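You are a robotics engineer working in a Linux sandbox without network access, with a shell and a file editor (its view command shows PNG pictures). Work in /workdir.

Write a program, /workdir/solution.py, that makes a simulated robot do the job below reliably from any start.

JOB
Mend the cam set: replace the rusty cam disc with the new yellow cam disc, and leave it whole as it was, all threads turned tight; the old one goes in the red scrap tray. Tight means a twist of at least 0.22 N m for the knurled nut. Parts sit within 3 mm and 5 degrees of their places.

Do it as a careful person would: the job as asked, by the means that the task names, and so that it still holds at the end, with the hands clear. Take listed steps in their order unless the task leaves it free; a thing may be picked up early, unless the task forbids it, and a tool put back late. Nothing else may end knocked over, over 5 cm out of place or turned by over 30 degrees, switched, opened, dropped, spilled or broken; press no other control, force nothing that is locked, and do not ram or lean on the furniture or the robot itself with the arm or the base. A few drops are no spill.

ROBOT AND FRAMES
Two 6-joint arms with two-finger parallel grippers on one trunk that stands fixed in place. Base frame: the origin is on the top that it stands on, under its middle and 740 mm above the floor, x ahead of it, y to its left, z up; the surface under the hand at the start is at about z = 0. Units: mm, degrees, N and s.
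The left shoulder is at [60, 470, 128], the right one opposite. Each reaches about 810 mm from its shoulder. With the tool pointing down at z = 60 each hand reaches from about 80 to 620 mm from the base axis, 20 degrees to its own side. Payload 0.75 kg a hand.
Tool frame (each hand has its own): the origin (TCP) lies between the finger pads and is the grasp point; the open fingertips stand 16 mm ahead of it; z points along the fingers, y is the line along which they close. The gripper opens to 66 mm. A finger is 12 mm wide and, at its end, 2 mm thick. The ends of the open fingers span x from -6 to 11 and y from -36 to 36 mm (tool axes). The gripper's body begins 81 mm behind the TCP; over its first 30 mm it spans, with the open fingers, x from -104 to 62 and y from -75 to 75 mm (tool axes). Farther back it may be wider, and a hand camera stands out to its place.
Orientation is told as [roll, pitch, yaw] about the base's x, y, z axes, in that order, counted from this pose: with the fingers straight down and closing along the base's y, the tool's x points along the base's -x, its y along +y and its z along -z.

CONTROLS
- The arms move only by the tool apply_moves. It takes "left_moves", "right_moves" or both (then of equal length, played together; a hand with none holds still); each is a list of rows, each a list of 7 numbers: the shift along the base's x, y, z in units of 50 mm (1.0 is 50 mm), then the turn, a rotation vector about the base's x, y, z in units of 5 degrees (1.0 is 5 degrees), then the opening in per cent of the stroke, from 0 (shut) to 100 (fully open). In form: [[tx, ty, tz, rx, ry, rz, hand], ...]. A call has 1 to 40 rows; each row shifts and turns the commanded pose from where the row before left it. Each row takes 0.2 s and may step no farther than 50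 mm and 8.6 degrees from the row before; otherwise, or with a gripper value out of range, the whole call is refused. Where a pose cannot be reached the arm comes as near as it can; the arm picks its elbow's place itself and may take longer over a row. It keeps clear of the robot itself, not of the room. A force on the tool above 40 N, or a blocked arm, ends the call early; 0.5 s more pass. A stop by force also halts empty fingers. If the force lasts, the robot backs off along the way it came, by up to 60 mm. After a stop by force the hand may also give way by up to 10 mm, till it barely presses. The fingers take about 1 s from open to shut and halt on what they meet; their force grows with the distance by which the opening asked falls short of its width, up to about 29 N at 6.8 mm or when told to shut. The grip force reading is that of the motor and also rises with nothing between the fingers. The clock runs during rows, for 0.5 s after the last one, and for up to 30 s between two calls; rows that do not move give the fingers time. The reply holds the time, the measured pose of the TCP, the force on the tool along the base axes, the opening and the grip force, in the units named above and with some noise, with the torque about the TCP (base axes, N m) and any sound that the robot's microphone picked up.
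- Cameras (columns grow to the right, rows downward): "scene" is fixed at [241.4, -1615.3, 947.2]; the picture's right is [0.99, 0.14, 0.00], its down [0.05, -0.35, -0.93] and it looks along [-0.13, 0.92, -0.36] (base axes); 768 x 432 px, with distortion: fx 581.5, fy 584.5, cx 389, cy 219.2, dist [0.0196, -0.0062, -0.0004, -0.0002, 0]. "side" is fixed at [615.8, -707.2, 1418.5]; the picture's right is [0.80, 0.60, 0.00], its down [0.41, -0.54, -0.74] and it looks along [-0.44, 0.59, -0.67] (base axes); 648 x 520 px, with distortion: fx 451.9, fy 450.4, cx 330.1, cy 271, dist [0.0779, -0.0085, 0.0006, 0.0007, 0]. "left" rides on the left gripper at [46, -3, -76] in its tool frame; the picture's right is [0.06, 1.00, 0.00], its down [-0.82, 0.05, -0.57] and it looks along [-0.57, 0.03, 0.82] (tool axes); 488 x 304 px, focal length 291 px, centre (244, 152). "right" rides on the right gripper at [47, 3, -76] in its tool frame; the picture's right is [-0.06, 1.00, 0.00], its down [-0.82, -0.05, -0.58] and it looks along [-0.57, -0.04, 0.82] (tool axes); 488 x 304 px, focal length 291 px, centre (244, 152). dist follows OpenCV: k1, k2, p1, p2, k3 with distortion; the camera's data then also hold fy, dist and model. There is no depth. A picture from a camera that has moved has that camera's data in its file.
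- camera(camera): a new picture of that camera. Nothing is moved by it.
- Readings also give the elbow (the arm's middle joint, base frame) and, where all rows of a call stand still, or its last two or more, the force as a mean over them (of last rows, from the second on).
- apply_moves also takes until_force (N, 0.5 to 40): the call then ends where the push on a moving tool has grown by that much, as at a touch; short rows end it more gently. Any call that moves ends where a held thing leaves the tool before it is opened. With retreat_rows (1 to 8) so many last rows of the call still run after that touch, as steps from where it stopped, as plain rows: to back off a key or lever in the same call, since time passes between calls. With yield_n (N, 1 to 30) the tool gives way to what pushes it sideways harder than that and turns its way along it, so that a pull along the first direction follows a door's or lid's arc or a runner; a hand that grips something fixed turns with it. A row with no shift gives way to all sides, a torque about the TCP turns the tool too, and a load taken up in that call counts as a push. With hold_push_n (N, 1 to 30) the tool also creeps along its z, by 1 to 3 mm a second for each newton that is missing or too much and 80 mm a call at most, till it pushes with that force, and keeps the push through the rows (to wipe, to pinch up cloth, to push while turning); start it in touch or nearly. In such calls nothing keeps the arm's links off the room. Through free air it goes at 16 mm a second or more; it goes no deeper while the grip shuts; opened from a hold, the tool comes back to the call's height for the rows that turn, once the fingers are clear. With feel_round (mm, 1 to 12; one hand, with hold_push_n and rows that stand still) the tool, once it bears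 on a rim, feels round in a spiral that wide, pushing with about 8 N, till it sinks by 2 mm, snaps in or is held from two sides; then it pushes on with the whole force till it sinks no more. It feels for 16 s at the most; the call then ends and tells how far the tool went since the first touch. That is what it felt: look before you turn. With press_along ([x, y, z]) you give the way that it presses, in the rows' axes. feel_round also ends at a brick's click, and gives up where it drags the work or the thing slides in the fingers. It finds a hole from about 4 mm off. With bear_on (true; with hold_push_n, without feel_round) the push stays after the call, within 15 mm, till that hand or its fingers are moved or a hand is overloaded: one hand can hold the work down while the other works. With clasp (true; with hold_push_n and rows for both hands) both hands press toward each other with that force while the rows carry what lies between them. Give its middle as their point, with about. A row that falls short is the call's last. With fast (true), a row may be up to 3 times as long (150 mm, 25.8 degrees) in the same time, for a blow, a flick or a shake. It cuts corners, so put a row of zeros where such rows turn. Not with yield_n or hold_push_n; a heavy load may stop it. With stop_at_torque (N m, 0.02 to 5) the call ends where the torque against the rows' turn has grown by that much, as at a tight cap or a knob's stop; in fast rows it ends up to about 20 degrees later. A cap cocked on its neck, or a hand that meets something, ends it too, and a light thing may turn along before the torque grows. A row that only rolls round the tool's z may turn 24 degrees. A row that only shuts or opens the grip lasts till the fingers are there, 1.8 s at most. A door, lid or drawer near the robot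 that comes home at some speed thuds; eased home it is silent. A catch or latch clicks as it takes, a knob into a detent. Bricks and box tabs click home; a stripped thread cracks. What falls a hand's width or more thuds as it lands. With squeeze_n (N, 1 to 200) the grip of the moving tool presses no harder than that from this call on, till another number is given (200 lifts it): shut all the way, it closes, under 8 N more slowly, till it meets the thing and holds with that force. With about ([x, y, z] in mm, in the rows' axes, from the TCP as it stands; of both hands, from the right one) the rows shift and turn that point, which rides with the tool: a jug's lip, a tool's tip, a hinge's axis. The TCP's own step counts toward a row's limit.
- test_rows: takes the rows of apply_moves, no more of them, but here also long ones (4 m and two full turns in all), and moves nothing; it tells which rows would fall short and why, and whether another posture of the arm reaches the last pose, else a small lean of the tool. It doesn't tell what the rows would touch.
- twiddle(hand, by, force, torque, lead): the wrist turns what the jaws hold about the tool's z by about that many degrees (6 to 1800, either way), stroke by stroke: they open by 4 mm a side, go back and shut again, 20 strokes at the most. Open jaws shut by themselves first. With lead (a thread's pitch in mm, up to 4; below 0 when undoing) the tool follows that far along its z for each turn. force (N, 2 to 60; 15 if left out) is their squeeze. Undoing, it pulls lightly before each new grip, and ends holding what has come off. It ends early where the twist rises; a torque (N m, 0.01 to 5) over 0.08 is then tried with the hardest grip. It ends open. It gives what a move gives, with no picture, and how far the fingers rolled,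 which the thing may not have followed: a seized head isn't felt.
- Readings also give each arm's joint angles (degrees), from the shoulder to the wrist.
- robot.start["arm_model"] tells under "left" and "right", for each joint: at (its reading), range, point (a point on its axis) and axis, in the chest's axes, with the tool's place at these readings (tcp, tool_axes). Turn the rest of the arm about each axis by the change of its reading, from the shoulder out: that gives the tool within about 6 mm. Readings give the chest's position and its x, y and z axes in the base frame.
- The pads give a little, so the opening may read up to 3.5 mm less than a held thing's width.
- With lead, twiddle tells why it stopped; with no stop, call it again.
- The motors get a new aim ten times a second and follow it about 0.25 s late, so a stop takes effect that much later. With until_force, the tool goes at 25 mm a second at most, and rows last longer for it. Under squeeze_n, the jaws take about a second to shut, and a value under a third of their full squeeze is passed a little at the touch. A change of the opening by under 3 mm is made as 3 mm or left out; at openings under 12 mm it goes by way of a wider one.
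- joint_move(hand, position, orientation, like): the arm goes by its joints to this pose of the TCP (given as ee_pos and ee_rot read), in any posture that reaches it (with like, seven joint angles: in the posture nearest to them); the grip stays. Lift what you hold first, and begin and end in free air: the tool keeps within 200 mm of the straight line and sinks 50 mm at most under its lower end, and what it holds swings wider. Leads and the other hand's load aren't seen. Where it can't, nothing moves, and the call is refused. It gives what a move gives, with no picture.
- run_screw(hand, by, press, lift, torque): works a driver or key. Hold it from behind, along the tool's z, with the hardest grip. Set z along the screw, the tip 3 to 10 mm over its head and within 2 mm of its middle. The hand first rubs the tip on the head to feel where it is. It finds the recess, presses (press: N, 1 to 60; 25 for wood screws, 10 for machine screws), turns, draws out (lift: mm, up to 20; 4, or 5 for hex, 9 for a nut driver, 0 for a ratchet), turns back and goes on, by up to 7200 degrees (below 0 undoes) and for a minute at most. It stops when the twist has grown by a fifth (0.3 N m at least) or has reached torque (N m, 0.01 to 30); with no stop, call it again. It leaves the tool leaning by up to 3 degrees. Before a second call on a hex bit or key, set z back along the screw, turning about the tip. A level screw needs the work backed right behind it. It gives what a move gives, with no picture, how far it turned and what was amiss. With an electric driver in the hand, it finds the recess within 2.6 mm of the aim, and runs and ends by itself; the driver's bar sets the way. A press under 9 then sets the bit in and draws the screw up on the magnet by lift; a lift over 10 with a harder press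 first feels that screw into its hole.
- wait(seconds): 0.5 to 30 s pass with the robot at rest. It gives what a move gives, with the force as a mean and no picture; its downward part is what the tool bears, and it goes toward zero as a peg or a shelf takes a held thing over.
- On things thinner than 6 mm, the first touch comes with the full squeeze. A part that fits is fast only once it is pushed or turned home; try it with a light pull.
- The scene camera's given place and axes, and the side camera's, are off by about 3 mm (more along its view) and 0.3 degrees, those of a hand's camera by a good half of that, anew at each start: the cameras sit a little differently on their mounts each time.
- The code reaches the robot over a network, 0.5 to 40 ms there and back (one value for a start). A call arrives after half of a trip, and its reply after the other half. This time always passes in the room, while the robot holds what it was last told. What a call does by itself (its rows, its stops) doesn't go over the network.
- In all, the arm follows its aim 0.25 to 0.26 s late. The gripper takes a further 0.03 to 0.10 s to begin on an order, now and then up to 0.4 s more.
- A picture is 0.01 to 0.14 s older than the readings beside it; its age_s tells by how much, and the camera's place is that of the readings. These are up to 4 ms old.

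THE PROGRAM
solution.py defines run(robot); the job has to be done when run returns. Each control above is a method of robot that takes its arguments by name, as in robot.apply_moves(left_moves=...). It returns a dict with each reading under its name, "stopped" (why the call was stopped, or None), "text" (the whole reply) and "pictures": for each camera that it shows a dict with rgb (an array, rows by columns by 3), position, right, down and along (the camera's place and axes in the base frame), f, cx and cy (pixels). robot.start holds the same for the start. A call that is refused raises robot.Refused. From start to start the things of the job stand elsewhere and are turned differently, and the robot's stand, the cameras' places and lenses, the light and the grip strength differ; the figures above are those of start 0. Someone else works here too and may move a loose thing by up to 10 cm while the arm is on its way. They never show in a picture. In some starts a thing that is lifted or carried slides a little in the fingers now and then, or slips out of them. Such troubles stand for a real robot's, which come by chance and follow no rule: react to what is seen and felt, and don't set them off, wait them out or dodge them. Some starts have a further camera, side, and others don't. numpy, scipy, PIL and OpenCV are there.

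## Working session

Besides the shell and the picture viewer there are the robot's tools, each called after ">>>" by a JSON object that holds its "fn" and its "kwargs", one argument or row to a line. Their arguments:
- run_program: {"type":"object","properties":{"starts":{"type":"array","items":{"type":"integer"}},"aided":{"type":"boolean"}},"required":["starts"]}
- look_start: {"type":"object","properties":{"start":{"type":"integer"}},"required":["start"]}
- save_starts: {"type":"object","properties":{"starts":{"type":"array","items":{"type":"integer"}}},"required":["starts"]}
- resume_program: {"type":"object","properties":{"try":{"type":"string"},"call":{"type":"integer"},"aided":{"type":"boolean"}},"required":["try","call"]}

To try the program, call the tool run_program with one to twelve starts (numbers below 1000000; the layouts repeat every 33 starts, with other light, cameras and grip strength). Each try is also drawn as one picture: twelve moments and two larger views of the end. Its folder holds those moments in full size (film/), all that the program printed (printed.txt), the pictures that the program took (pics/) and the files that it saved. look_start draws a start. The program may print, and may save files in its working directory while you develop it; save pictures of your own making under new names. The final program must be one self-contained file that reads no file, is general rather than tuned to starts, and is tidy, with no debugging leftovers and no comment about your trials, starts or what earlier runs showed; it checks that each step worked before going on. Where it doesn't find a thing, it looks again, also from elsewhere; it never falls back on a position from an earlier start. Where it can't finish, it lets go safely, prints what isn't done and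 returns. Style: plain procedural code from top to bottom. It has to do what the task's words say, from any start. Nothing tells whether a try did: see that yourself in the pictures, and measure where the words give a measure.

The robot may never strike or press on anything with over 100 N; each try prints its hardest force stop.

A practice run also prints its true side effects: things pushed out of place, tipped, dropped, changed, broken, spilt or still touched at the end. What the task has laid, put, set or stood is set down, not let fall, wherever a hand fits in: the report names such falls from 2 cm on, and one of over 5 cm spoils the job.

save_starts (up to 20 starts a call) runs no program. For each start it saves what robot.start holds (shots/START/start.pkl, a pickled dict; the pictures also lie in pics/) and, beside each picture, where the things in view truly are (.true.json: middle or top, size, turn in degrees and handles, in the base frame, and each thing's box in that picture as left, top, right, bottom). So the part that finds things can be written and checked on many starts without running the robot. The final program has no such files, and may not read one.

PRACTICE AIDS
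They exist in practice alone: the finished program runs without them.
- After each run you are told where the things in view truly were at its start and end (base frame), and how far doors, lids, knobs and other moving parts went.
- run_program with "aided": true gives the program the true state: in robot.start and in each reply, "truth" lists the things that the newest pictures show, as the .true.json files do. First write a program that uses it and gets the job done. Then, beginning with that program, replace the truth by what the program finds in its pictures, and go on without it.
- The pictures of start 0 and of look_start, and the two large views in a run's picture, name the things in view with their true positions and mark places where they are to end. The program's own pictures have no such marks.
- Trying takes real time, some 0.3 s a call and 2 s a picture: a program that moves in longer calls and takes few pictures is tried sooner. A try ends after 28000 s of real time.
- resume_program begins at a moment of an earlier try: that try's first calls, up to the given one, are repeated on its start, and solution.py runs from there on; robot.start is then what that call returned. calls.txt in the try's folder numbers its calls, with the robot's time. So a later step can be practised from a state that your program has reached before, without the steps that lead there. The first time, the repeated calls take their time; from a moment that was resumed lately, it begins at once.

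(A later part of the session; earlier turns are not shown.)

```bash
cd /workdir && cat job.py dev.py harness.py build.py head.txt; cat solution.py
```

```text
from handle import *

# ---------------------------------------------------------------- the steps of the job
# Poses for the first look round: swing toward the middle, reach, further turn of the hand, lean.
LOOKOUTS = [(22, 270, 0, 8), (48, 250, 12, 0), (78, 210, 30, 6), (72, 340, -22, 12)]
NUT_TURNS, NUT_TWIST = 5.2, 0.22


def size_up(world, views):
    """Finds the leaflet, the tray and the new disc, and the cam set too while no arm has measured it."""
    if "key" not in world:
        world["stack"] = find_stack(views)[0]
    world["leaflet"] = find_leaflet(views, world["stack"])[0]
    place, yaw, _ = find_tray(views)
    world["tray"] = place + yaw * UP
    world["parts"][-1]["centre"] = find_yellow(views)[0] + 8 * UP


def stroke_range(world, arm):
    """The widest span of yaws through which the hand can turn the nut."""
    yaws = joints(arm["shoulder"], world["stack"], TOOL_DOWN)[0] + np.arange(-150, 151, 5)
    points = world["stack"] + np.array([119, 130])[:, None, None] * UP + np.zeros((len(yaws), 3))
    clear = np.all(clearance(world, arm, joints_for(arm, points, tool_axes(yaws)), ("stack",)) > 6, axis=0)
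    ends = np.flatnonzero(np.diff(np.r_[0, clear, 0])).reshape(-1, 2) - [0, 1]
    return max(yaws[ends], key=np.ptp, default=np.zeros(2))


def look_round(robot, world, _):
    """Finds the things on the table from above, and picks the arm that works on the cam set."""
    views = [dict(make_view(picture), trust=0.3 if name in ("left", "right") else 1.0) for name, picture in robot.start["pictures"].items()]
    size_up(world, views)
    for arm in sorted(world["arms"], key=lambda arm: -reach_of(arm, world["stack"])):
        rise(robot, arm, HIGH)
        make_way(robot, world, arm)
        inward = -np.sign(arm["shoulder"][1])
        for swing, reach, aside, lean in LOOKOUTS:
            point = arm["shoulder"] * [1, 1, 0] + turn(2, inward * swing) @ [reach, 0, HIGH]
            follow(robot, arm, [joints(arm["shoulder"], point, tool_axes(inward * (swing + aside), lean))])
            learn_from(arm, look(robot, arm))
    world["views"] = [view for view in views if view["trust"] == 1] + [dict(view, trust=0.6) for arm in world["arms"] for view in arm["views"]]
    size_up(world, world["views"])
    for part in world["parts"][:-1]:
        part["centre"] = world["stack"] + (part["seat"] + thickness(part)) * UP
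    world["worker"] = max(world["arms"], key=lambda arm: min(np.ptp(stroke_range(world, arm)), 200) - reach_of(arm, world["stack"])
                          - 0.3 * reach_of(arm, world["parts"][-1]["centre"]))


def measure_set(robot, world, _):
    """Measures the shaft's place and the way its flat faces, and maps the bare table."""
    arm = world["worker"]
    views = study(robot, world, arm, world["stack"] + 90 * UP)
    _, top, axes = match_shape(views, "nut", world["stack"] + 114 * UP, np.eye(3), 60, [0])
    top, _, seen = fit_part(views, "nut", top, axes, [3, 3, 1, 0.05, 0.05, 0.01])
    world["stack"] = top * [1, 1, 0]
    score, centre, axes = match_shape(views, "red", world["stack"] + 92 * UP, np.eye(3), 1, np.arange(0, 360, 4))
    covers = [(world["stack"] + z * UP, radius) for z, radius in ((114, 17), (107, 17), (100, 18.5))]
    axes = fit_part([dict(view, covers=covers) for view in views], "red", centre, axes, [0.3, 0.3, 0.3, 0.05, 0.05, 10])[1]
    if seen < 0.4 or abs(top[2] - 114) > 2.5 or score < 0.05:
        world["stack"] = find_stack(world["views"] + [dict(view, trust=1.0) for view in views])[0]
        raise RuntimeError("the pictures do not show it clearly")
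    world["key"], world["nut top"] = turn(2, yaw_of(axes)), top[2]
    for part in world["parts"][:-1]:
        part["centre"], part["axes"] = seat_of(world, part)
    size_up(world, [view for view in world["views"] if view["trust"] == 1] + [dict(view, trust=0.6) for one in world["arms"] for view in one["views"]])
    world["bare"] = map_bare_table([view for one in world["arms"] for view in one["views"]])


def seat_of(world, part):
    return world["stack"] + (part["seat"] + thickness(part)) * UP, world["key"]


def lift_clear(robot, arm, part):
    if part["on_shaft"]:
        rise(robot, arm, CLEAR + 18, 12.0)
        part["on_shaft"] = False


def tray_arm(world):
    return min(world["arms"], key=lambda arm: max(reach_of(arm, world["tray"]), 530) - 10 * (arm is world["worker"]))


def grip_on_shaft(robot, world, part):
    """Grips the uppermost part on the shaft. One that has slipped from the fingers may hang on the shaft's shoulder."""
    arm = world["worker"]
    make_way(robot, world, arm)
    part["centre"], part["axes"] = seat_of(world, part)
    hold = choose_hold(world, arm, part, [0])
    if hold is None:
        raise RuntimeError("the hand cannot get at it")
    point, axes = tool_for(hold, part["centre"], part["axes"])
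    set_fingers(robot, arm, hold["width"] + 12, wait=False)
    go_to(robot, world, arm, point + (CLEAR - part["seat"]) * UP, axes)
    for bottom in [part["seat"]] if part["sure"] else [SHOULDER, part["seat"]]:
        part["centre"][2] = bottom + thickness(part)
        part["sure"] = shut_on(robot, arm, hold)
        if part["sure"]:
            return
    part["on_shaft"] = not part["slipped"]
    raise RuntimeError("the fingers did not find it on the shaft")


def take_off(robot, world, part):
    if part["on_shaft"] and not part["held"]:
        grip_on_shaft(robot, world, part)
    if part["held"]:
        lift_clear(robot, world["worker"], part)
        park(robot, world, world["worker"], world["worker"])
    elif not part["sure"]:
        locate(robot, world, part)


def aim_at_shaft(robot, world, part, axes):
    """Brings the held part over the shaft and measures how it sits in the hand; if badly, lays it down for a new grip."""
    arm = world["worker"]
    centre = world["stack"] + (CLEAR + thickness(part)) * UP
    if not (travel(robot, world, arm, *tool_for(arm["hold"], centre, axes)) and check_hold(robot, arm)):
        arm["hold"]["passing"] = True
        raise RuntimeError("it sits badly in the hand")


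def put_on(robot, world, part):
    """Slides a part down the shaft to its seat, lets go and looks that it lies true."""
    arm = world["worker"]
    centre, axes = seat_of(world, part)
    if part["on_shaft"] and not part["held"]:
        grip_on_shaft(robot, world, part)
    fetch(robot, world, arm, part, (centre, axes))
    for twist in (0, 0, 4, -4):
        lift_clear(robot, arm, part)
        aim_at_shaft(robot, world, part, axes)
        point, tool = tool_for(arm["hold"], centre, turn(2, twist) @ axes)
        settle(robot, arm, point + (THREAD_TOP + 3 - part["seat"]) * UP, tool, 0.9)
        part["on_shaft"] = True
        settle(robot, arm, point + (SHOULDER + 4 - part["seat"]) * UP, tool, 0.9)
        gap = feel_down(robot, arm, point, 9)
        if 2.5 < gap < SHOULDER - 8 - part["seat"]:
            gap = feel_down(robot, arm, point, 9)
        if abs(gap) < 2.5:
            break
    else:
        arm["hold"]["passing"] = True
        raise RuntimeError("it does not go down to its seat")
    let_go(robot, arm)
    part.update(centre=centre, axes=axes)
    rise(robot, arm, CLEAR + 18)
    if SHAPES[part["kind"]]["flat"]:
        covers = [(world["stack"] + z * UP, 10) for z in np.arange(centre[2] + 4, THREAD_TOP, 8)]
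        view = dict(look_at(robot, world, arm, centre, 170) or look(robot, arm), covers=covers)
        _, found, seen = fit_part([view], part["kind"], centre, axes, [0.7, 0.7, 0.3, 0.05, 0.05, 10])
        if seen < 0.5 or abs(yaw_of(found @ axes.T)) > 3.5:
            raise RuntimeError("it does not lie true")


def grip_nut(robot, world, nut, yaw):
    """Takes the nut where it stands on the thread, with the hand at that yaw."""
    arm = world["worker"]
    hold = {key: values[0] for key, values in holds_for("nut", [0]).items()}
    nut["axes"] = turn(2, yaw)
    point, axes = tool_for(hold, nut["centre"], nut["axes"])
    set_fingers(robot, arm, hold["width"] + 12, wait=False)
    if np.linalg.norm(tool_now(arm)[0] - point) < 8:
        turn_about_shaft(robot, world, hold, yaw_now(arm), yaw, point[2] - 2, 0, fast=True)
    else:
        make_way(robot, world, arm)
        go_to(robot, world, arm, point + 22 * UP, axes)
    settle(robot, arm, point, axes, 1.1)
    set_fingers(robot, arm, 0)
    if abs(arm["opening"] - hold["width"] + 1) > 2.5:
        nut["on_shaft"] = not nut["slipped"]
        raise RuntimeError("the fingers missed it")
    arm["hold"], nut["held"] = dict(hold, part=nut), True


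def yaw_now(arm):
    """The hand's yaw, counted on through a full turn of the wrist."""
    about = arm["q"][0] - arm["q"][5]
    return about + wrap(yaw_of(tool_now(arm)[1] @ TOOL_DOWN) - about)


def turn_about_shaft(robot, world, hold, first, last, top, lead, **options):
    """Turns the hand from one yaw to another round the nut, whose top begins at that height and follows the lead."""
    arm = world["worker"]
    yaws = np.linspace(first, last, int(abs(last - first) / (23 if options.get("fast") else 8)) + 2)[1:]
    centres = world["stack"] + np.outer(top + lead * (yaws - first) / 360, UP)
    return drive(robot, arm, joints_for(arm, *tool_for(hold, centres, turn(2, yaws))), free=not arm["hold"], **options)


def unscrew(robot, world, nut):
    arm = world["worker"]
    low, high = stroke_range(world, arm)
    while nut["on_shaft"]:
        if nut["held"]:
            let_go(robot, arm)
        if world["undone"] > 2 * NUT_TURNS or high - low < 30:
            raise RuntimeError("it does not come off")
        nut["centre"] = world["stack"] + (114 + PITCH * min(world["undone"], NUT_TURNS)) * UP
        grip_nut(robot, world, nut, low)
        turn_about_shaft(robot, world, arm["hold"], low, high, nut["centre"][2], PITCH, fast=True)
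        world["undone"] += (high - low) / 360
        if world["undone"] > NUT_TURNS + 0.25:
            point, axes = tool_now(arm)
            drive(robot, arm, line_to(arm, point + 9 * UP, axes, 3.0), free=False)
            if tool_now(arm)[0][2] > point[2] + 5:
                break
            drive(robot, arm, line_to(arm, point, axes), free=False)
    take_off(robot, world, nut)


def start_nut(robot, world, nut, yaw):
    """Sets the nut on the end of the thread."""
    arm = world["worker"]
    fetch(robot, world, arm, nut)
    arm["hold"]["axes"] = TOOL_DOWN
    aim_at_shaft(robot, world, nut, turn(2, yaw))
    nut["centre"] = world["stack"] + (114 + PITCH * NUT_TURNS) * UP
    point, axes = tool_for(arm["hold"], nut["centre"], turn(2, yaw))
    settle(robot, arm, point + 9 * UP, axes, 0.7)
    if abs(lower_onto(robot, arm, point)) > 3:
        raise RuntimeError("it does not sit on the thread")
    nut.update(on_shaft=True, slipped=False)


def screw_on(robot, world, nut):
    """Runs the nut down until the twist rises, and looks that it is down on the collar."""
    arm = world["worker"]
    low, high = stroke_range(world, arm)
    if not nut["on_shaft"]:
        start_nut(robot, world, nut, high)
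    world["undone"], drags, seated = min(world["undone"], NUT_TURNS), [], False
    while not seated and world["undone"] > -2:
        nut["centre"] = world["stack"] + (114 + PITCH * max(world["undone"], 0)) * UP
        if not nut["held"]:
            grip_nut(robot, world, nut, high)
        far = world["undone"] > (high - low) / 360 + 0.3
        seated = turn_about_shaft(robot, world, arm["hold"], high, low, nut["centre"][2] - 1.5, PITCH, stop_at_torque=0.2, fast=bool(far))
        drags += [] if seated else [arm["twist"]]
        world["undone"] -= (high - yaw_now(arm)) / 360
        let_go(robot, arm)
    world["drag"] = np.median(drags or [0.15])
    rise(robot, arm, CLEAR + 28)
    gap = nut_gap(robot, world, (low + high) / 2)
    world["undone"] = max(gap, 0) / PITCH
    if gap > 5.5:
        unscrew(robot, world, nut)
    if gap > 2:
        raise RuntimeError("it is not down on the collar")


def nut_gap(robot, world, yaw):
    """How much higher than at first the nut stands, as seen from two sides."""
    arm, top = world["worker"], world["stack"] + world["nut top"] * UP
    views = [look_at(robot, world, arm, top, 160, yaw + aside) or look(robot, arm) for aside in (-70, 70)]
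    fits = [fit_part(views, "nut", top + gap * UP, np.eye(3), [0.5, 0.5, 3, 0.05, 0.05, 0.01]) for gap in (0, 4, 8)]
    return max(fits, key=lambda fit: fit[2])[0][2] - top[2]


def tighten(robot, world, nut):
    """Turns the nut on in small steps until its twist, beyond the drag of free turning, is well over what is asked."""
    arm = world["worker"]
    low, high = stroke_range(world, arm)
    nut["centre"], most = seat_of(world, nut)[0], 0
    grip_nut(robot, world, nut, high)
    for yaw in np.arange(high, max(low, high - 120), -3):
        turn_about_shaft(robot, world, arm["hold"], yaw, yaw - 3, 114, 0)
        most = max(most, arm["twist"] - world["drag"])
        if most > 1.6 * NUT_TWIST:
            break
    let_go(robot, arm)
    rise(robot, arm, CLEAR + 28)
    if most < 1.15 * NUT_TWIST:
        raise RuntimeError("it is not tight yet")


def look_at_tray(robot, world, arm):
    """Measures the tray anew and gives the picture."""
    for distance in (280, 380):
        view = look_at(robot, world, arm, world["tray"] * [1, 1, 0], distance)
        views = [dict(view, trust=1.0)] if view else []
        place, yaw, score = find_tray(views) if views else (None, 0, 0)
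        if score > 0.5:
            moved, world["tray"] = np.linalg.norm((place - world["tray"])[:2]), place + yaw * UP
            if moved < 40:
                return view
        else:
            place, yaw, _ = find_tray(views + [dict(make_view(robot.camera(camera="scene")["pictures"]["scene"]), trust=1.0)])
            world["tray"] = place + yaw * UP
    raise RuntimeError("the tray is not where it was")


def scrap(robot, world, part):
    """Sets the old disc down in the middle of the tray and looks that it lies there."""
    arm = tray_arm(world)
    if not arm["tuned"]:
        study(robot, world, arm, part["centre"])
    if not part["held"]:
        look_at_tray(robot, world, arm)
    fetch(robot, world, arm, part)
    hold, middle = arm["hold"], world["tray"] * [1, 1, 0] + (TRAY_FLOOR + thickness(part)) * UP
    tools = tool_axes(world["tray"][2] + np.arange(0, 360, 15))
    points = middle - tools @ hold["centre"]
    q = joints_for(arm, points, tools)
    room = np.minimum(clearance(world, arm, q, ("table", "tray")), clearance(world, arm, joints_for(arm, points + 50 * UP, tools)))
    k = np.argmin(rows_needed(arm, arm["q"], q) + 20 * np.abs(np.cos(np.radians(np.arange(0, 360, 15)))) + 1000 * (room < 2))
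    if room[k] < 2:
        raise RuntimeError("the hand cannot get at the tray")
    go_to(robot, world, arm, points[k] + 50 * UP, tools[k])
    if lower_onto(robot, arm, points[k]) > 8:
        hold["passing"] = True
        raise RuntimeError("it does not reach the tray's floor")
    let_go(robot, arm)
    rise(robot, arm, 90)
    view = look_at_tray(robot, world, arm)
    score, centre, _ = match_shape([view], "rusty", middle, np.eye(3), 29, np.arange(0, 360, 15))
    if score < 0.3 or to_tray(centre, world["tray"]) > 0:
        part["sure"] = False
        raise RuntimeError("it is not to be seen in the tray")


def withdraw(robot, world, _):
    for arm in world["arms"]:
        make_way(robot, world, arm)


def recover(robot, world):
    """After a mishap: notes a part that has left the fingers, and takes the hands up out of the way."""
    reply = robot.wait(seconds=1.0)
    for arm in world["arms"]:
        take_readings(arm, reply)
        part = arm["hold"] and arm["hold"]["part"]
        aside = np.linalg.norm((tool_now(arm)[0] - world["stack"])[:2])
        if part and arm["opening"] < arm["hold"]["width"] - 8:
            part.update(sure=False, slipped=True, on_shaft=aside < 22)
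            let_go(robot, arm)
        elif part and part["on_shaft"] and part["kind"] == "nut":
            let_go(robot, arm)
        elif not part and arm["grip"] == 0:
            set_fingers(robot, arm, arm["opening"] + 14)
        rise(robot, arm, CLEAR + 28 if aside < 60 else 70)
        if part and part["held"]:
            part["on_shaft"] = False


def persist(robot, world, step, part):
    """Does a step, and begins it anew after each mishap. Tells if it was done."""
    for _ in range(7):
        try:
            step(robot, world, part)
            return True
        except (RuntimeError, robot.Refused) as trouble:
            print(f"{part['name'] if part else 'cam set'}: {trouble}")
        try:
            recover(robot, world)
        except (RuntimeError, robot.Refused) as trouble:
            print(f"while backing off: {trouble}")
    return False


def give_up(robot, world, _):
    """Sets down whatever is held and takes the hands away."""
    for arm in world["arms"]:
        if arm["hold"]:
            park(robot, world, arm, arm)
    withdraw(robot, world, None)


def make_world(start):
    parts = [{"name": name, "kind": kind, "seat": seat, "on_shaft": kind != "yellow", "sure": kind != "yellow", "held": False,
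              "slipped": False, "centre": np.zeros(3), "axes": np.eye(3)} for name, kind, seat in PILE + [("yellow cam disc", "yellow", PILE[-1][2])]]
    return {"arms": [make_arm(start, side) for side in ("left", "right")], "parts": parts, "undone": 0.0}


def list_steps(world):
    nut, *middle, rusty, yellow = world["parts"]
    return ([("find the things", look_round, None), ("measure the cam set", measure_set, None), ("unscrew the nut", unscrew, nut)]
            + [("take off the " + part["name"], take_off, part) for part in middle + [rusty]]
            + [("put on the " + part["name"], put_on, part) for part in [yellow] + middle[::-1]]
            + [("screw on the nut", screw_on, nut), ("tighten the nut", tighten, nut), ("put the rusty disc in the tray", scrap, rusty),
               ("take the hands away", withdraw, None)])


def run(robot):
    world = make_world(robot.start)
    steps = list_steps(world)
    while steps and persist(robot, world, *steps[0][1:]):
        steps.pop(0)
    if steps:
        persist(robot, world, give_up, None)
        print("Not done: " + "; ".join(step[0] for step in steps) + ".")
    else:
        print("The cam set is mended and the rusty disc is in the tray.")
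"""dev driver: logging, checkpoints per step, resume"""
import sys,time,pickle,traceback,copy; sys.path.insert(0,'/workdir')
from harness import *
import core,parts,room,motion,survey,handle,job
from job import *
MODS=(core,parts,room,motion,survey,handle,job); V=[]; S={}
def patch(name,make):
    f=next(getattr(m,name) for m in MODS if hasattr(m,name)); g=make(f)
    for m in MODS:
        if hasattr(m,name): setattr(m,name,g)
def log(name,fmt):
    def make(f):
        def g(*a,**k):
            r=f(*a,**k); t=fmt(r,*a,**k)
            if t: print('   ',name,t)
            return r
        return g
    patch(name,make)
def _look(r,robot,arm): V.append({k:v for k,v in r.items()}|{'side':arm['side'],'step':S.get('step'),'n':robot.n}); return ''
log('look',_look)
log('learn_from',lambda r,arm,v:f"{arm['side']} {r} n={np.sum(arm['sight_shot']==len(arm['shots'])-1)} links={np.sum(np.bincount(arm['sight_mark'])[arm['sight_mark'][arm['sight_shot']==len(arm['shots'])-1]]>1) if arm['shots'] else 0} e={arm['errors'][:6]} {arm['errors'][10:13]}")
log('spot_part',lambda r,v,kind,c,ax,reach,sw,*a,**k:f"#{len(V)-1} {kind} r{reach} "+('None' if r is None else f"d={r[0]-c} yaw={yaw_of(r[1]@ax.T):.1f} tilt={np.degrees(np.arccos(min(abs((r[1].T@ax)[2,2]),1))):.1f} q={r[2]:.2f}"+(' MIRROR' if np.linalg.det(r[1])<0 else '')))
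log('feel_down',lambda r,robot,arm,p,f:f"f={f} h={r:.1f} xy={tool_now(arm)[0][:2]-p[:2]}")
log('shut_on',lambda r,robot,arm,h:f"{r} w={h['width']:.1f} op={arm['opening'] if r else -1:.1f} d={tool_now(arm)[0]-tool_for(h,h['part']['centre'],h['part']['axes'])[0]}")
log('size_up',lambda r,w,v:f"S={w['stack'][:2]} L={w['leaflet']} T={w['tray']} Y={w['parts'][-1]['centre'][:2]}")
log('turn_about_shaft',lambda r,robot,w,h,a,b,top,lead,**k:(f"{a:.0f}->{b:.0f} now {yaw_now(w['worker']):.0f} stop={r} twist={w['worker']['twist']:.2f} op={w['worker']['opening']:.1f} undone={w['undone']:.2f} z={tool_now(w['worker'])[0][2]:.1f}" if w['worker']['hold'] else ''))
log('nut_gap',lambda r,*a:f'#{len(V)-1} {r:.2f}')
log('park',lambda r,robot,w,arm,t:f"{arm['side']} at {tool_now(arm)[0][:2]}")
log('find_tray',lambda r,v:f'{r[0][:2]} {r[1]} {r[2]:.2f}' if len(v)<3 else '')
log('match_shape',lambda r,v,kind,c,ax,reach,*a:f'#{len(V)-1} {kind} {r[0]:.2f} {r[1]} yaw {yaw_of(r[2]):.0f}' if reach>40 or len(v)>1 or (kind=='rusty' and len(a)==1) else '')
log('fit_part',lambda r,v,kind,*a:f'{kind} {r[0]} yaw {yaw_of(r[1]):.1f} q={r[2]:.2f}' if len(v)>1 or 'covers' in v[0] else '')
def slim(w):
    for v in w.get('views',[])+[v for a in w['arms'] for v in a['views']]: v.pop('smooth',None)
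    return w
def main(robot,resume=None,upto=99,no_side=False):
    k0,n=0,0
    if resume:
        k0=resume[1]; world,n=load(f'{resume[0]}/step{k0}')
    robot=Spy(robot,n)
    if resume:
        for a in world['arms']: take_readings(a,robot.start)
    else:
        if no_side: robot.start['pictures'].pop('side',None)
        world=make_world(robot.start)
    S['cams']=list(robot.start['pictures']); steps=list_steps(world); ok=True; t0=time.time(); out=sys.stdout; sys.stdout=open('log.txt','w',buffering=1)
    try:
        for k in range(k0,min(len(steps),upto)):
            S['step']=k; w=slim(world)
            if k>2: w['views']=[]; [a.update(views=[]) for a in w['arms'] if a['tuned']]
            dump(f'step{k}',(w,robot.n)); print(f'== {k} {steps[k][0]} call {robot.n} t={robot.t}')
            ok=persist(robot,world,*steps[k][1:])
            if not ok: persist(robot,world,give_up,None); break
    except Exception: traceback.print_exc(file=sys.stdout); ok=False
    dump('views',[{k:v for k,v in x.items() if k!='smooth'} for x in V]); dump('end',(slim(world),robot.n)); dump('trace',robot.trace)
    sys.stdout.close(); sys.stdout=out; print(''.join(l for l in open('log.txt') if not l.startswith(('   ','==')))[-900:],end='')
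    print('== END ok',ok,'side' in S['cams'],'calls',robot.n,'t',robot.t,'pics',len(V),'real %.0f'%(time.time()-t0))
import sys, pickle, numpy as np
np.set_printoptions(precision=2,suppress=True,linewidth=200)
KEYS=('time','left_','right_','chest','head')
class Spy:
    """dev wrapper: counts calls, prints unusual reply text, keeps a trace"""
    def __init__(s,robot,n=0): s.robot=robot; s.start=robot.start; s.Refused=robot.Refused; s.n=n; s.last=robot.start; s.truth=robot.start.get('truth'); s.t=0; s.trace=[]
    def __getattr__(s,name):
        def f(**kw):
            s.n+=1; r=getattr(s.robot,name)(**kw)
            if name!='camera':
                s.last=r; s.t=r.get('time',s.t)
                fr=sys._getframe(1); who=[]
                while fr and len(who)<5:
                    if fr.f_code.co_name not in('g','drive'): who.append(fr.f_code.co_name)
                    fr=fr.f_back
                s.trace.append((s.n,name,kw,{k:v for k,v in r.items() if k not in('pictures',)},who))
                x=[l for l in r['text'].split('\n') if not l.startswith(KEYS) and 'joints allow' not in l and 'as was asked' not in l and 'amount asked' not in l]
                if x: print(f'   [{s.n} t={s.t} {name}]',x,r['stopped'] if r['stopped'] and r['stopped'] not in r['text'] else '')
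            if r.get('truth'): s.truth=r['truth']
            return r
        return f
def dump(name,obj): pickle.dump(obj,open(name+'.pkl','wb'))
def load(name): return pickle.load(open('/workdir/runs/'+name+'.pkl','rb'))
import re,sys
mods=['core','parts','room','motion','survey','handle','job']
head=open('head.txt').read()
body=[]
for m in mods:
    s=open(m+'.py').read()
    s=re.sub(r'^from (%s) import \*\n+'%'|'.join(mods),'',s,flags=re.M)
    body.append(s.rstrip('\n')+'\n')
open(sys.argv[1] if sys.argv[1:] else 'solution.py','w').write(head+'\n\n'.join(body))
"""Replaces the rusty disc of the cam set with the yellow one and puts the old disc in the scrap tray."""
import sys; sys.path.insert(0,'/workdir')
from dev import main
def run(robot): main(robot,no_side=int(abs(robot.start['left_ee_pos'][0])*10)%2==0)
```

```bash
cd /workdir && cat parts.py; ls runs
```

```text
from core import *

# ---------------------------------------------------------------- the parts
# Edge of each top face as (angle, radius) corners, edge and flat of the bore there, thickness.
LOBE = [(-94, 22.4), (-25, 35.5), (25, 35.5), (94, 22.4)]
SHAPES = {
    "nut": {"outline": [(0, 16.6)], "bore": 6.2, "flat": None, "thick": 14},
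    "collar": {"outline": [(0, 18.9)], "bore": 10.4, "flat": None, "thick": 8},
    "spacer": {"outline": [(0, 15.7)], "bore": 10.4, "flat": None, "thick": 10},
    "red": {"outline": [(-1.5, 20.4), (45, 20.4), (336, 33.4), (344, 33.4)], "bore": 11.4, "flat": 9.05, "thick": 8},
    "green": {"outline": [(a + b, r) for b in (0, 180) for a, r in ((-20, 32.4), (20, 32.4), (68, 21.4), (112, 21.4))],
              "bore": 11.4, "flat": 9.05, "thick": 8},
    "yellow": {"outline": LOBE, "bore": 11.4, "flat": 9.05, "thick": 8},
    "rusty": {"outline": LOBE, "bore": 10.4, "flat": 8.2, "thick": 8},
}
# The pile from the top down, each part with the height of its seat; and the heights of the shaft's shoulder and tip.
PILE = [("knurled nut", "nut", 100), ("thrust collar", "collar", 92), ("red cam disc", "red", 84), ("upper spacer", "spacer", 74),
        ("green cam disc", "green", 66), ("lower spacer", "spacer", 56), ("rusty cam disc", "rusty", 48)]
SHOULDER, THREAD_TOP, PITCH = 98.0, 111.0, 1.5
BLUR = 0.15
MIRROR = np.diag([1.0, -1.0, 1.0])


def radius_of(kind):
    return max(r for _, r in SHAPES[kind]["outline"]) + 0.5


def rims(kind, step=5):
    """The outer and the inner edge of a part's top face, in the part's own axes."""
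    shape, angles = SHAPES[kind], np.arange(0, 360, step)
    rays = turn(2, angles)[..., 0]
    outer = np.interp(angles, *np.transpose(shape["outline"]), period=360)
    inner = np.minimum(shape["bore"], (shape["flat"] or 99) / np.maximum(-rays[:, 1], 0.01))
    return rays * outer[:, None], rays * inner[:, None]


def edge_points(kind):
    """Points along both edges of the top face, and the directions that lead off the face there."""
    points, normals = [], []
    for rim, side in zip(rims(kind, 0.5), (1, -1)):
        along = np.roll(rim, -1, 0) - np.roll(rim, 1, 0)
        lengths = np.linalg.norm(along, axis=1)
        k = np.unique((np.cumsum(lengths) / 3.6).astype(int), return_index=True)[1]
        points.append(rim[k])
        normals.append(side * np.cross(along[k], UP) / lengths[k, None])
    return np.vstack(points), np.vstack(normals)


def colours_at(view, points):
    """The picture's colours at points in the base frame (two leading indices); NaN outside the picture."""
    if "smooth" not in view:
        view["smooth"] = cv2.GaussianBlur(view["rgb"].astype(np.float32), (0, 0), 0.7)
    uv = project(view, points).astype(np.float32)
    return cv2.remap(view["smooth"], uv[..., 0], uv[..., 1], cv2.INTER_LINEAR, borderValue=(np.nan,) * 3)


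def likeness(kind, rgb):
    """From -1 to 1: how well each colour suits a thing of this kind."""
    r, g, b = np.moveaxis(np.log(rgb + 8.0), -1, 0)
    warm, cool, light = r - g, g - b, (r + g + b) / 3
    margins = {
        "yellow": [(cool - 0.3) / 0.2, (0.5 - warm) / 0.15, (warm + 0.1) / 0.1],
        "spacer": [(cool - 0.2) / 0.2, (0.6 - warm) / 0.15, (warm + 0.1) / 0.1],
        "rusty": [(warm - 0.12) / 0.15, (0.85 - warm) / 0.15, (cool - 0.1) / 0.15],
        "red": [(warm - 0.25) / 0.2, (0.25 + 0.1 * warm - cool) / 0.12],
        "green": [(cool - 0.17) / 0.12, (-warm - 0.25) / 0.15],
        "blue": [(-cool - 0.25) / 0.15, (-warm - 0.15) / 0.15],
        "collar": [(warm + 0.22) / 0.12, (0.25 - warm) / 0.1, (0.25 - np.abs(cool)) / 0.1, (4.6 - light) / 0.3],
        "nut": [(warm + 0.22) / 0.12, (0.25 - warm) / 0.1, (0.25 - np.abs(cool)) / 0.1, (light - 4.3) / 0.3],
    }[kind]
    return np.nan_to_num(np.clip(np.min(margins, axis=0), -1, 1))


def match_shape(views, kind, centre, axes, reach, yaws, others=()):
    """The best score, top centre and axes of a part that lies within reach of the centre, in the plane of the axes.
    The places of other parts are left out."""
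    res, size = (0.75 if reach < 30 else 1.5), radius_of(kind) + 4.5
    n, m = int((reach + size) / res), int(size / res)
    grid = np.stack([*np.meshgrid(np.arange(-n, n + 1), np.arange(-n, n + 1)), np.zeros((2 * n + 1,) * 2)], axis=-1) * res
    points = centre + grid @ axes.T
    suits = np.mean([likeness(kind, colours_at(view, points)) for view in views], axis=0).astype(np.float32)
    for other in others:
        suits[np.linalg.norm((points - other)[..., :2], axis=-1) < 17] = -1
    best = (-1.0, centre, axes)
    for yaw in yaws:
        face = np.zeros((2 * m + 1,) * 2, np.uint8)
        cv2.fillPoly(face, [np.round(((rim @ turn(2, yaw).T)[:, :2] / res + m) * 16).astype(np.int32) for rim in rims(kind)], 1, shift=4)
        around = (cv2.distanceTransform(1 - face, cv2.DIST_L2, 3) < 4.5 / res) & (face == 0)
        scores = cv2.matchTemplate(suits, (face / face.sum() - around / around.sum()).astype(np.float32) / 2, cv2.TM_CCORR)
        _, score, _, (u, v) = cv2.minMaxLoc(scores)
        if score > best[0]:
            best = (score, centre + axes @ grid[v + m, u + m], axes @ turn(2, yaw))
    return best


def find_edges(view, kind, centre, axes, span):
    """Model points and normals, the pixels where the face's colour ends near each, and the edge's normal in the picture.
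    Points behind the view's covers (level discs, as centre and radius) are left out."""
    def tones(rgb):
        root = np.sqrt(np.maximum(rgb, 0) + 4)
        return 2.2 * root - 1.2 * root.mean(axis=-1, keepdims=True)

    points, normals = edge_points(kind)
    outer, inner = rims(kind)
    face = colours_at(view, centre + np.array([inner + t * (outer - inner) for t in (0.3, 0.55, 0.8)]) @ axes.T)
    suits = likeness(kind, face)
    face = tones(np.median(np.nan_to_num(face[suits >= min(np.percentile(suits, 85), 0.1)]), axis=0))
    if kind in ("collar", "spacer"):
        # Their sides look like their tops, so the top's edge shows only where no side is in view.
        hidden = np.sum((normals @ axes.T) * (view["at"] - centre - points @ axes.T), axis=1) < 8
        points, normals = points[hidden], normals[hidden]
    for top, radius in view.get("covers", []):
        rays = view["at"] - centre - points @ axes.T
        free = np.linalg.norm(view["at"] - rays * (view["at"][2] - top[2]) / rays[:, 2:] - top, axis=1) > radius + span
        points, normals = points[free], normals[free]
    steps = np.linspace(-span - 0.6, span + 0.6, 41)
    lines = centre + (points[:, None] + steps[:, None] * normals[:, None]) @ axes.T
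    apart = np.linalg.norm(tones(colours_at(view, lines)) - face, axis=-1)
    gain, before = np.nan_to_num(apart[:, 4:] - apart[:, :-4]), np.nan_to_num(apart[:, :-4], nan=99)
    alike = 1.2 + 0.12 * np.linalg.norm(face)
    k, rows = np.argmax(gain / (1 + (before / alike) ** 2), axis=1), np.arange(len(points))
    for _ in range(6):
        k = k + (gain[rows, np.minimum(k + 1, 36)] > gain[rows, k])
    good = (k > 0) & (k < 36) & (gain[rows, k] > 0.14 * span) & (before[rows, np.maximum(k - 6, 0)] < 2.5 * alike)
    pixels = project(view, lines[rows, k + 2])
    along = project(view, lines[rows, k + 2] + np.cross(UP, normals) @ axes.T) - pixels
    across = along[:, ::-1] * [1, -1] / np.maximum(np.linalg.norm(along, axis=1, keepdims=True), 1e-6)
    return points[good], normals[good], pixels[good], across[good], len(points)


def fit_part(views, kind, centre, axes, spread, frame=np.eye(3)):
    """Refines a part's top centre and axes from its edges, which blur may all shift alike. The spread (mm and degrees,
    in the frame's axes) tells how far each may be off. Also gives the share of the edge that lies where the model has it."""
    def pose(x):
        return centre + frame @ x[:3], from_rotvec(frame @ x[3:6]) @ axes

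    def misses(x):
        c, r = pose(x)
        return np.concatenate([np.sum((project(view, c + (points + x[6] * normals) @ r.T) - pixels) * across, axis=1)
                               for view, (points, normals, pixels, across, _) in zip(views, found)])

    x, prior = np.zeros(7), np.r_[spread, BLUR] ** -2.0
    for span, soft in ((2.8, 5.0), (2.2, 2.5), (1.8, 1.2), (1.5, 0.8)):
        found = [find_edges(view, kind, *pose(x), span) for view in views]
        for _ in range(3):
            miss = misses(x)
            slope = np.stack([(misses(x + 0.01 * step) - miss) / 0.01 for step in np.eye(7)], axis=1)
            weight = 1 / (1 + (miss / soft) ** 2)
            x = x - np.linalg.solve(slope.T @ (slope * weight[:, None]) + np.diag(prior), slope.T @ (weight * miss) + prior * x)
    return *pose(x), np.sum(np.abs(misses(x)) < 1.3) / max(sum(edges[4] for edges in found), 1)


def yaw_of(axes):
    return np.degrees(np.arctan2(axes[..., 1, 0], axes[..., 0, 0]))


def spot_part(view, kind, centre, axes, reach, swivel, spread, frame=np.eye(3), others=()):
    """A part's top centre, axes and edge share, sought within reach (mm) and swivel (degrees) of a guess, or None.
    The axes of a disc that lies face down are mirrored."""
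    keyed, found = SHAPES[kind]["flat"] is not None, []
    for side in ([np.eye(3), MIRROR] if keyed and swivel >= 180 else [np.eye(3)]):
        score, c, r = match_shape([view], kind, centre, axes @ side, reach, np.arange(-swivel, swivel + 1, 6) if keyed else [0], others)
        if score > 0.45:
            for half in ([0, 180] if kind == "green" and swivel >= 180 else [0]):
                found.append(fit_part([view], kind, c, r @ turn(2, half), [*spread[:5], spread[5] if keyed else 0.01], frame))
        if kind in ("green", "rusty"):
            break
    found = [f for f in found if f[2] > 0.4]
    return max(found, key=lambda f: f[2]) if found else None


def holds_for(kind, leans):
    """Ways to grip a part: its top centre and axes in the tool's frame, the width between the fingers, and a cost."""
    shape, holds = SHAPES[kind], []
    outer = rims(kind, 2)[0]
    depth = shape["thick"] - {"nut": 3.5, "spacer": 2.8, "collar": 2.4}.get(kind, 1.8)
    tip = np.array([2.5 if shape["flat"] else 0.5, 0.0, FINGERTIP])
    for angle in range(0, 360, 10):
        x, y, _ = (outer @ turn(2, angle)).T
        one, other, width = np.mean(x[y > y.max() - 0.25]), np.mean(x[y < y.min() + 0.25]), np.ptp(y) + 1
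        if width < 60.5 and abs(one - other) < 5.5:
            for lean in leans:
                between = turn(2, angle) @ [(one + other) / 2, (y.max() + y.min()) / 2, 5 * np.sin(np.radians(abs(lean))) - depth]
                axes = tool_axes(angle, lean).T
                holds.append({"centre": tip - axes @ between, "axes": axes, "width": width, "cost": 2.5 * width + 1.5 * abs(lean)})
    return {key: np.array([hold[key] for hold in holds]) for key in holds[0]}


def tool_for(hold, centre, axes):
    """The tool's pose when the part in this hold (or in each of several) has its top centre and axes there."""
    tool = axes @ np.swapaxes(hold["axes"], -1, -2)
    return centre - (tool @ hold["centre"][..., None])[..., 0], tool
003_start0
004_start0
004_start3
004_start6
005_start0
005_start3
005_start6
006_start0
007_start0
008_start0
009_start0
010_start0
011_start0
012_start0
013_start0
013_start3
014_start0
015_start0
016_start0
016_start12
016_start27
017_start0
018_start0
019_start12
019_start14
019_start27
019_start8
020_start12
020_start8
021_start12
022_start8
023_start8
024_start34
024_start35
024_start36
024_start37
024_start41
024_start53
024_start58
024_start59
024_start61
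024_start62
024_start63
```

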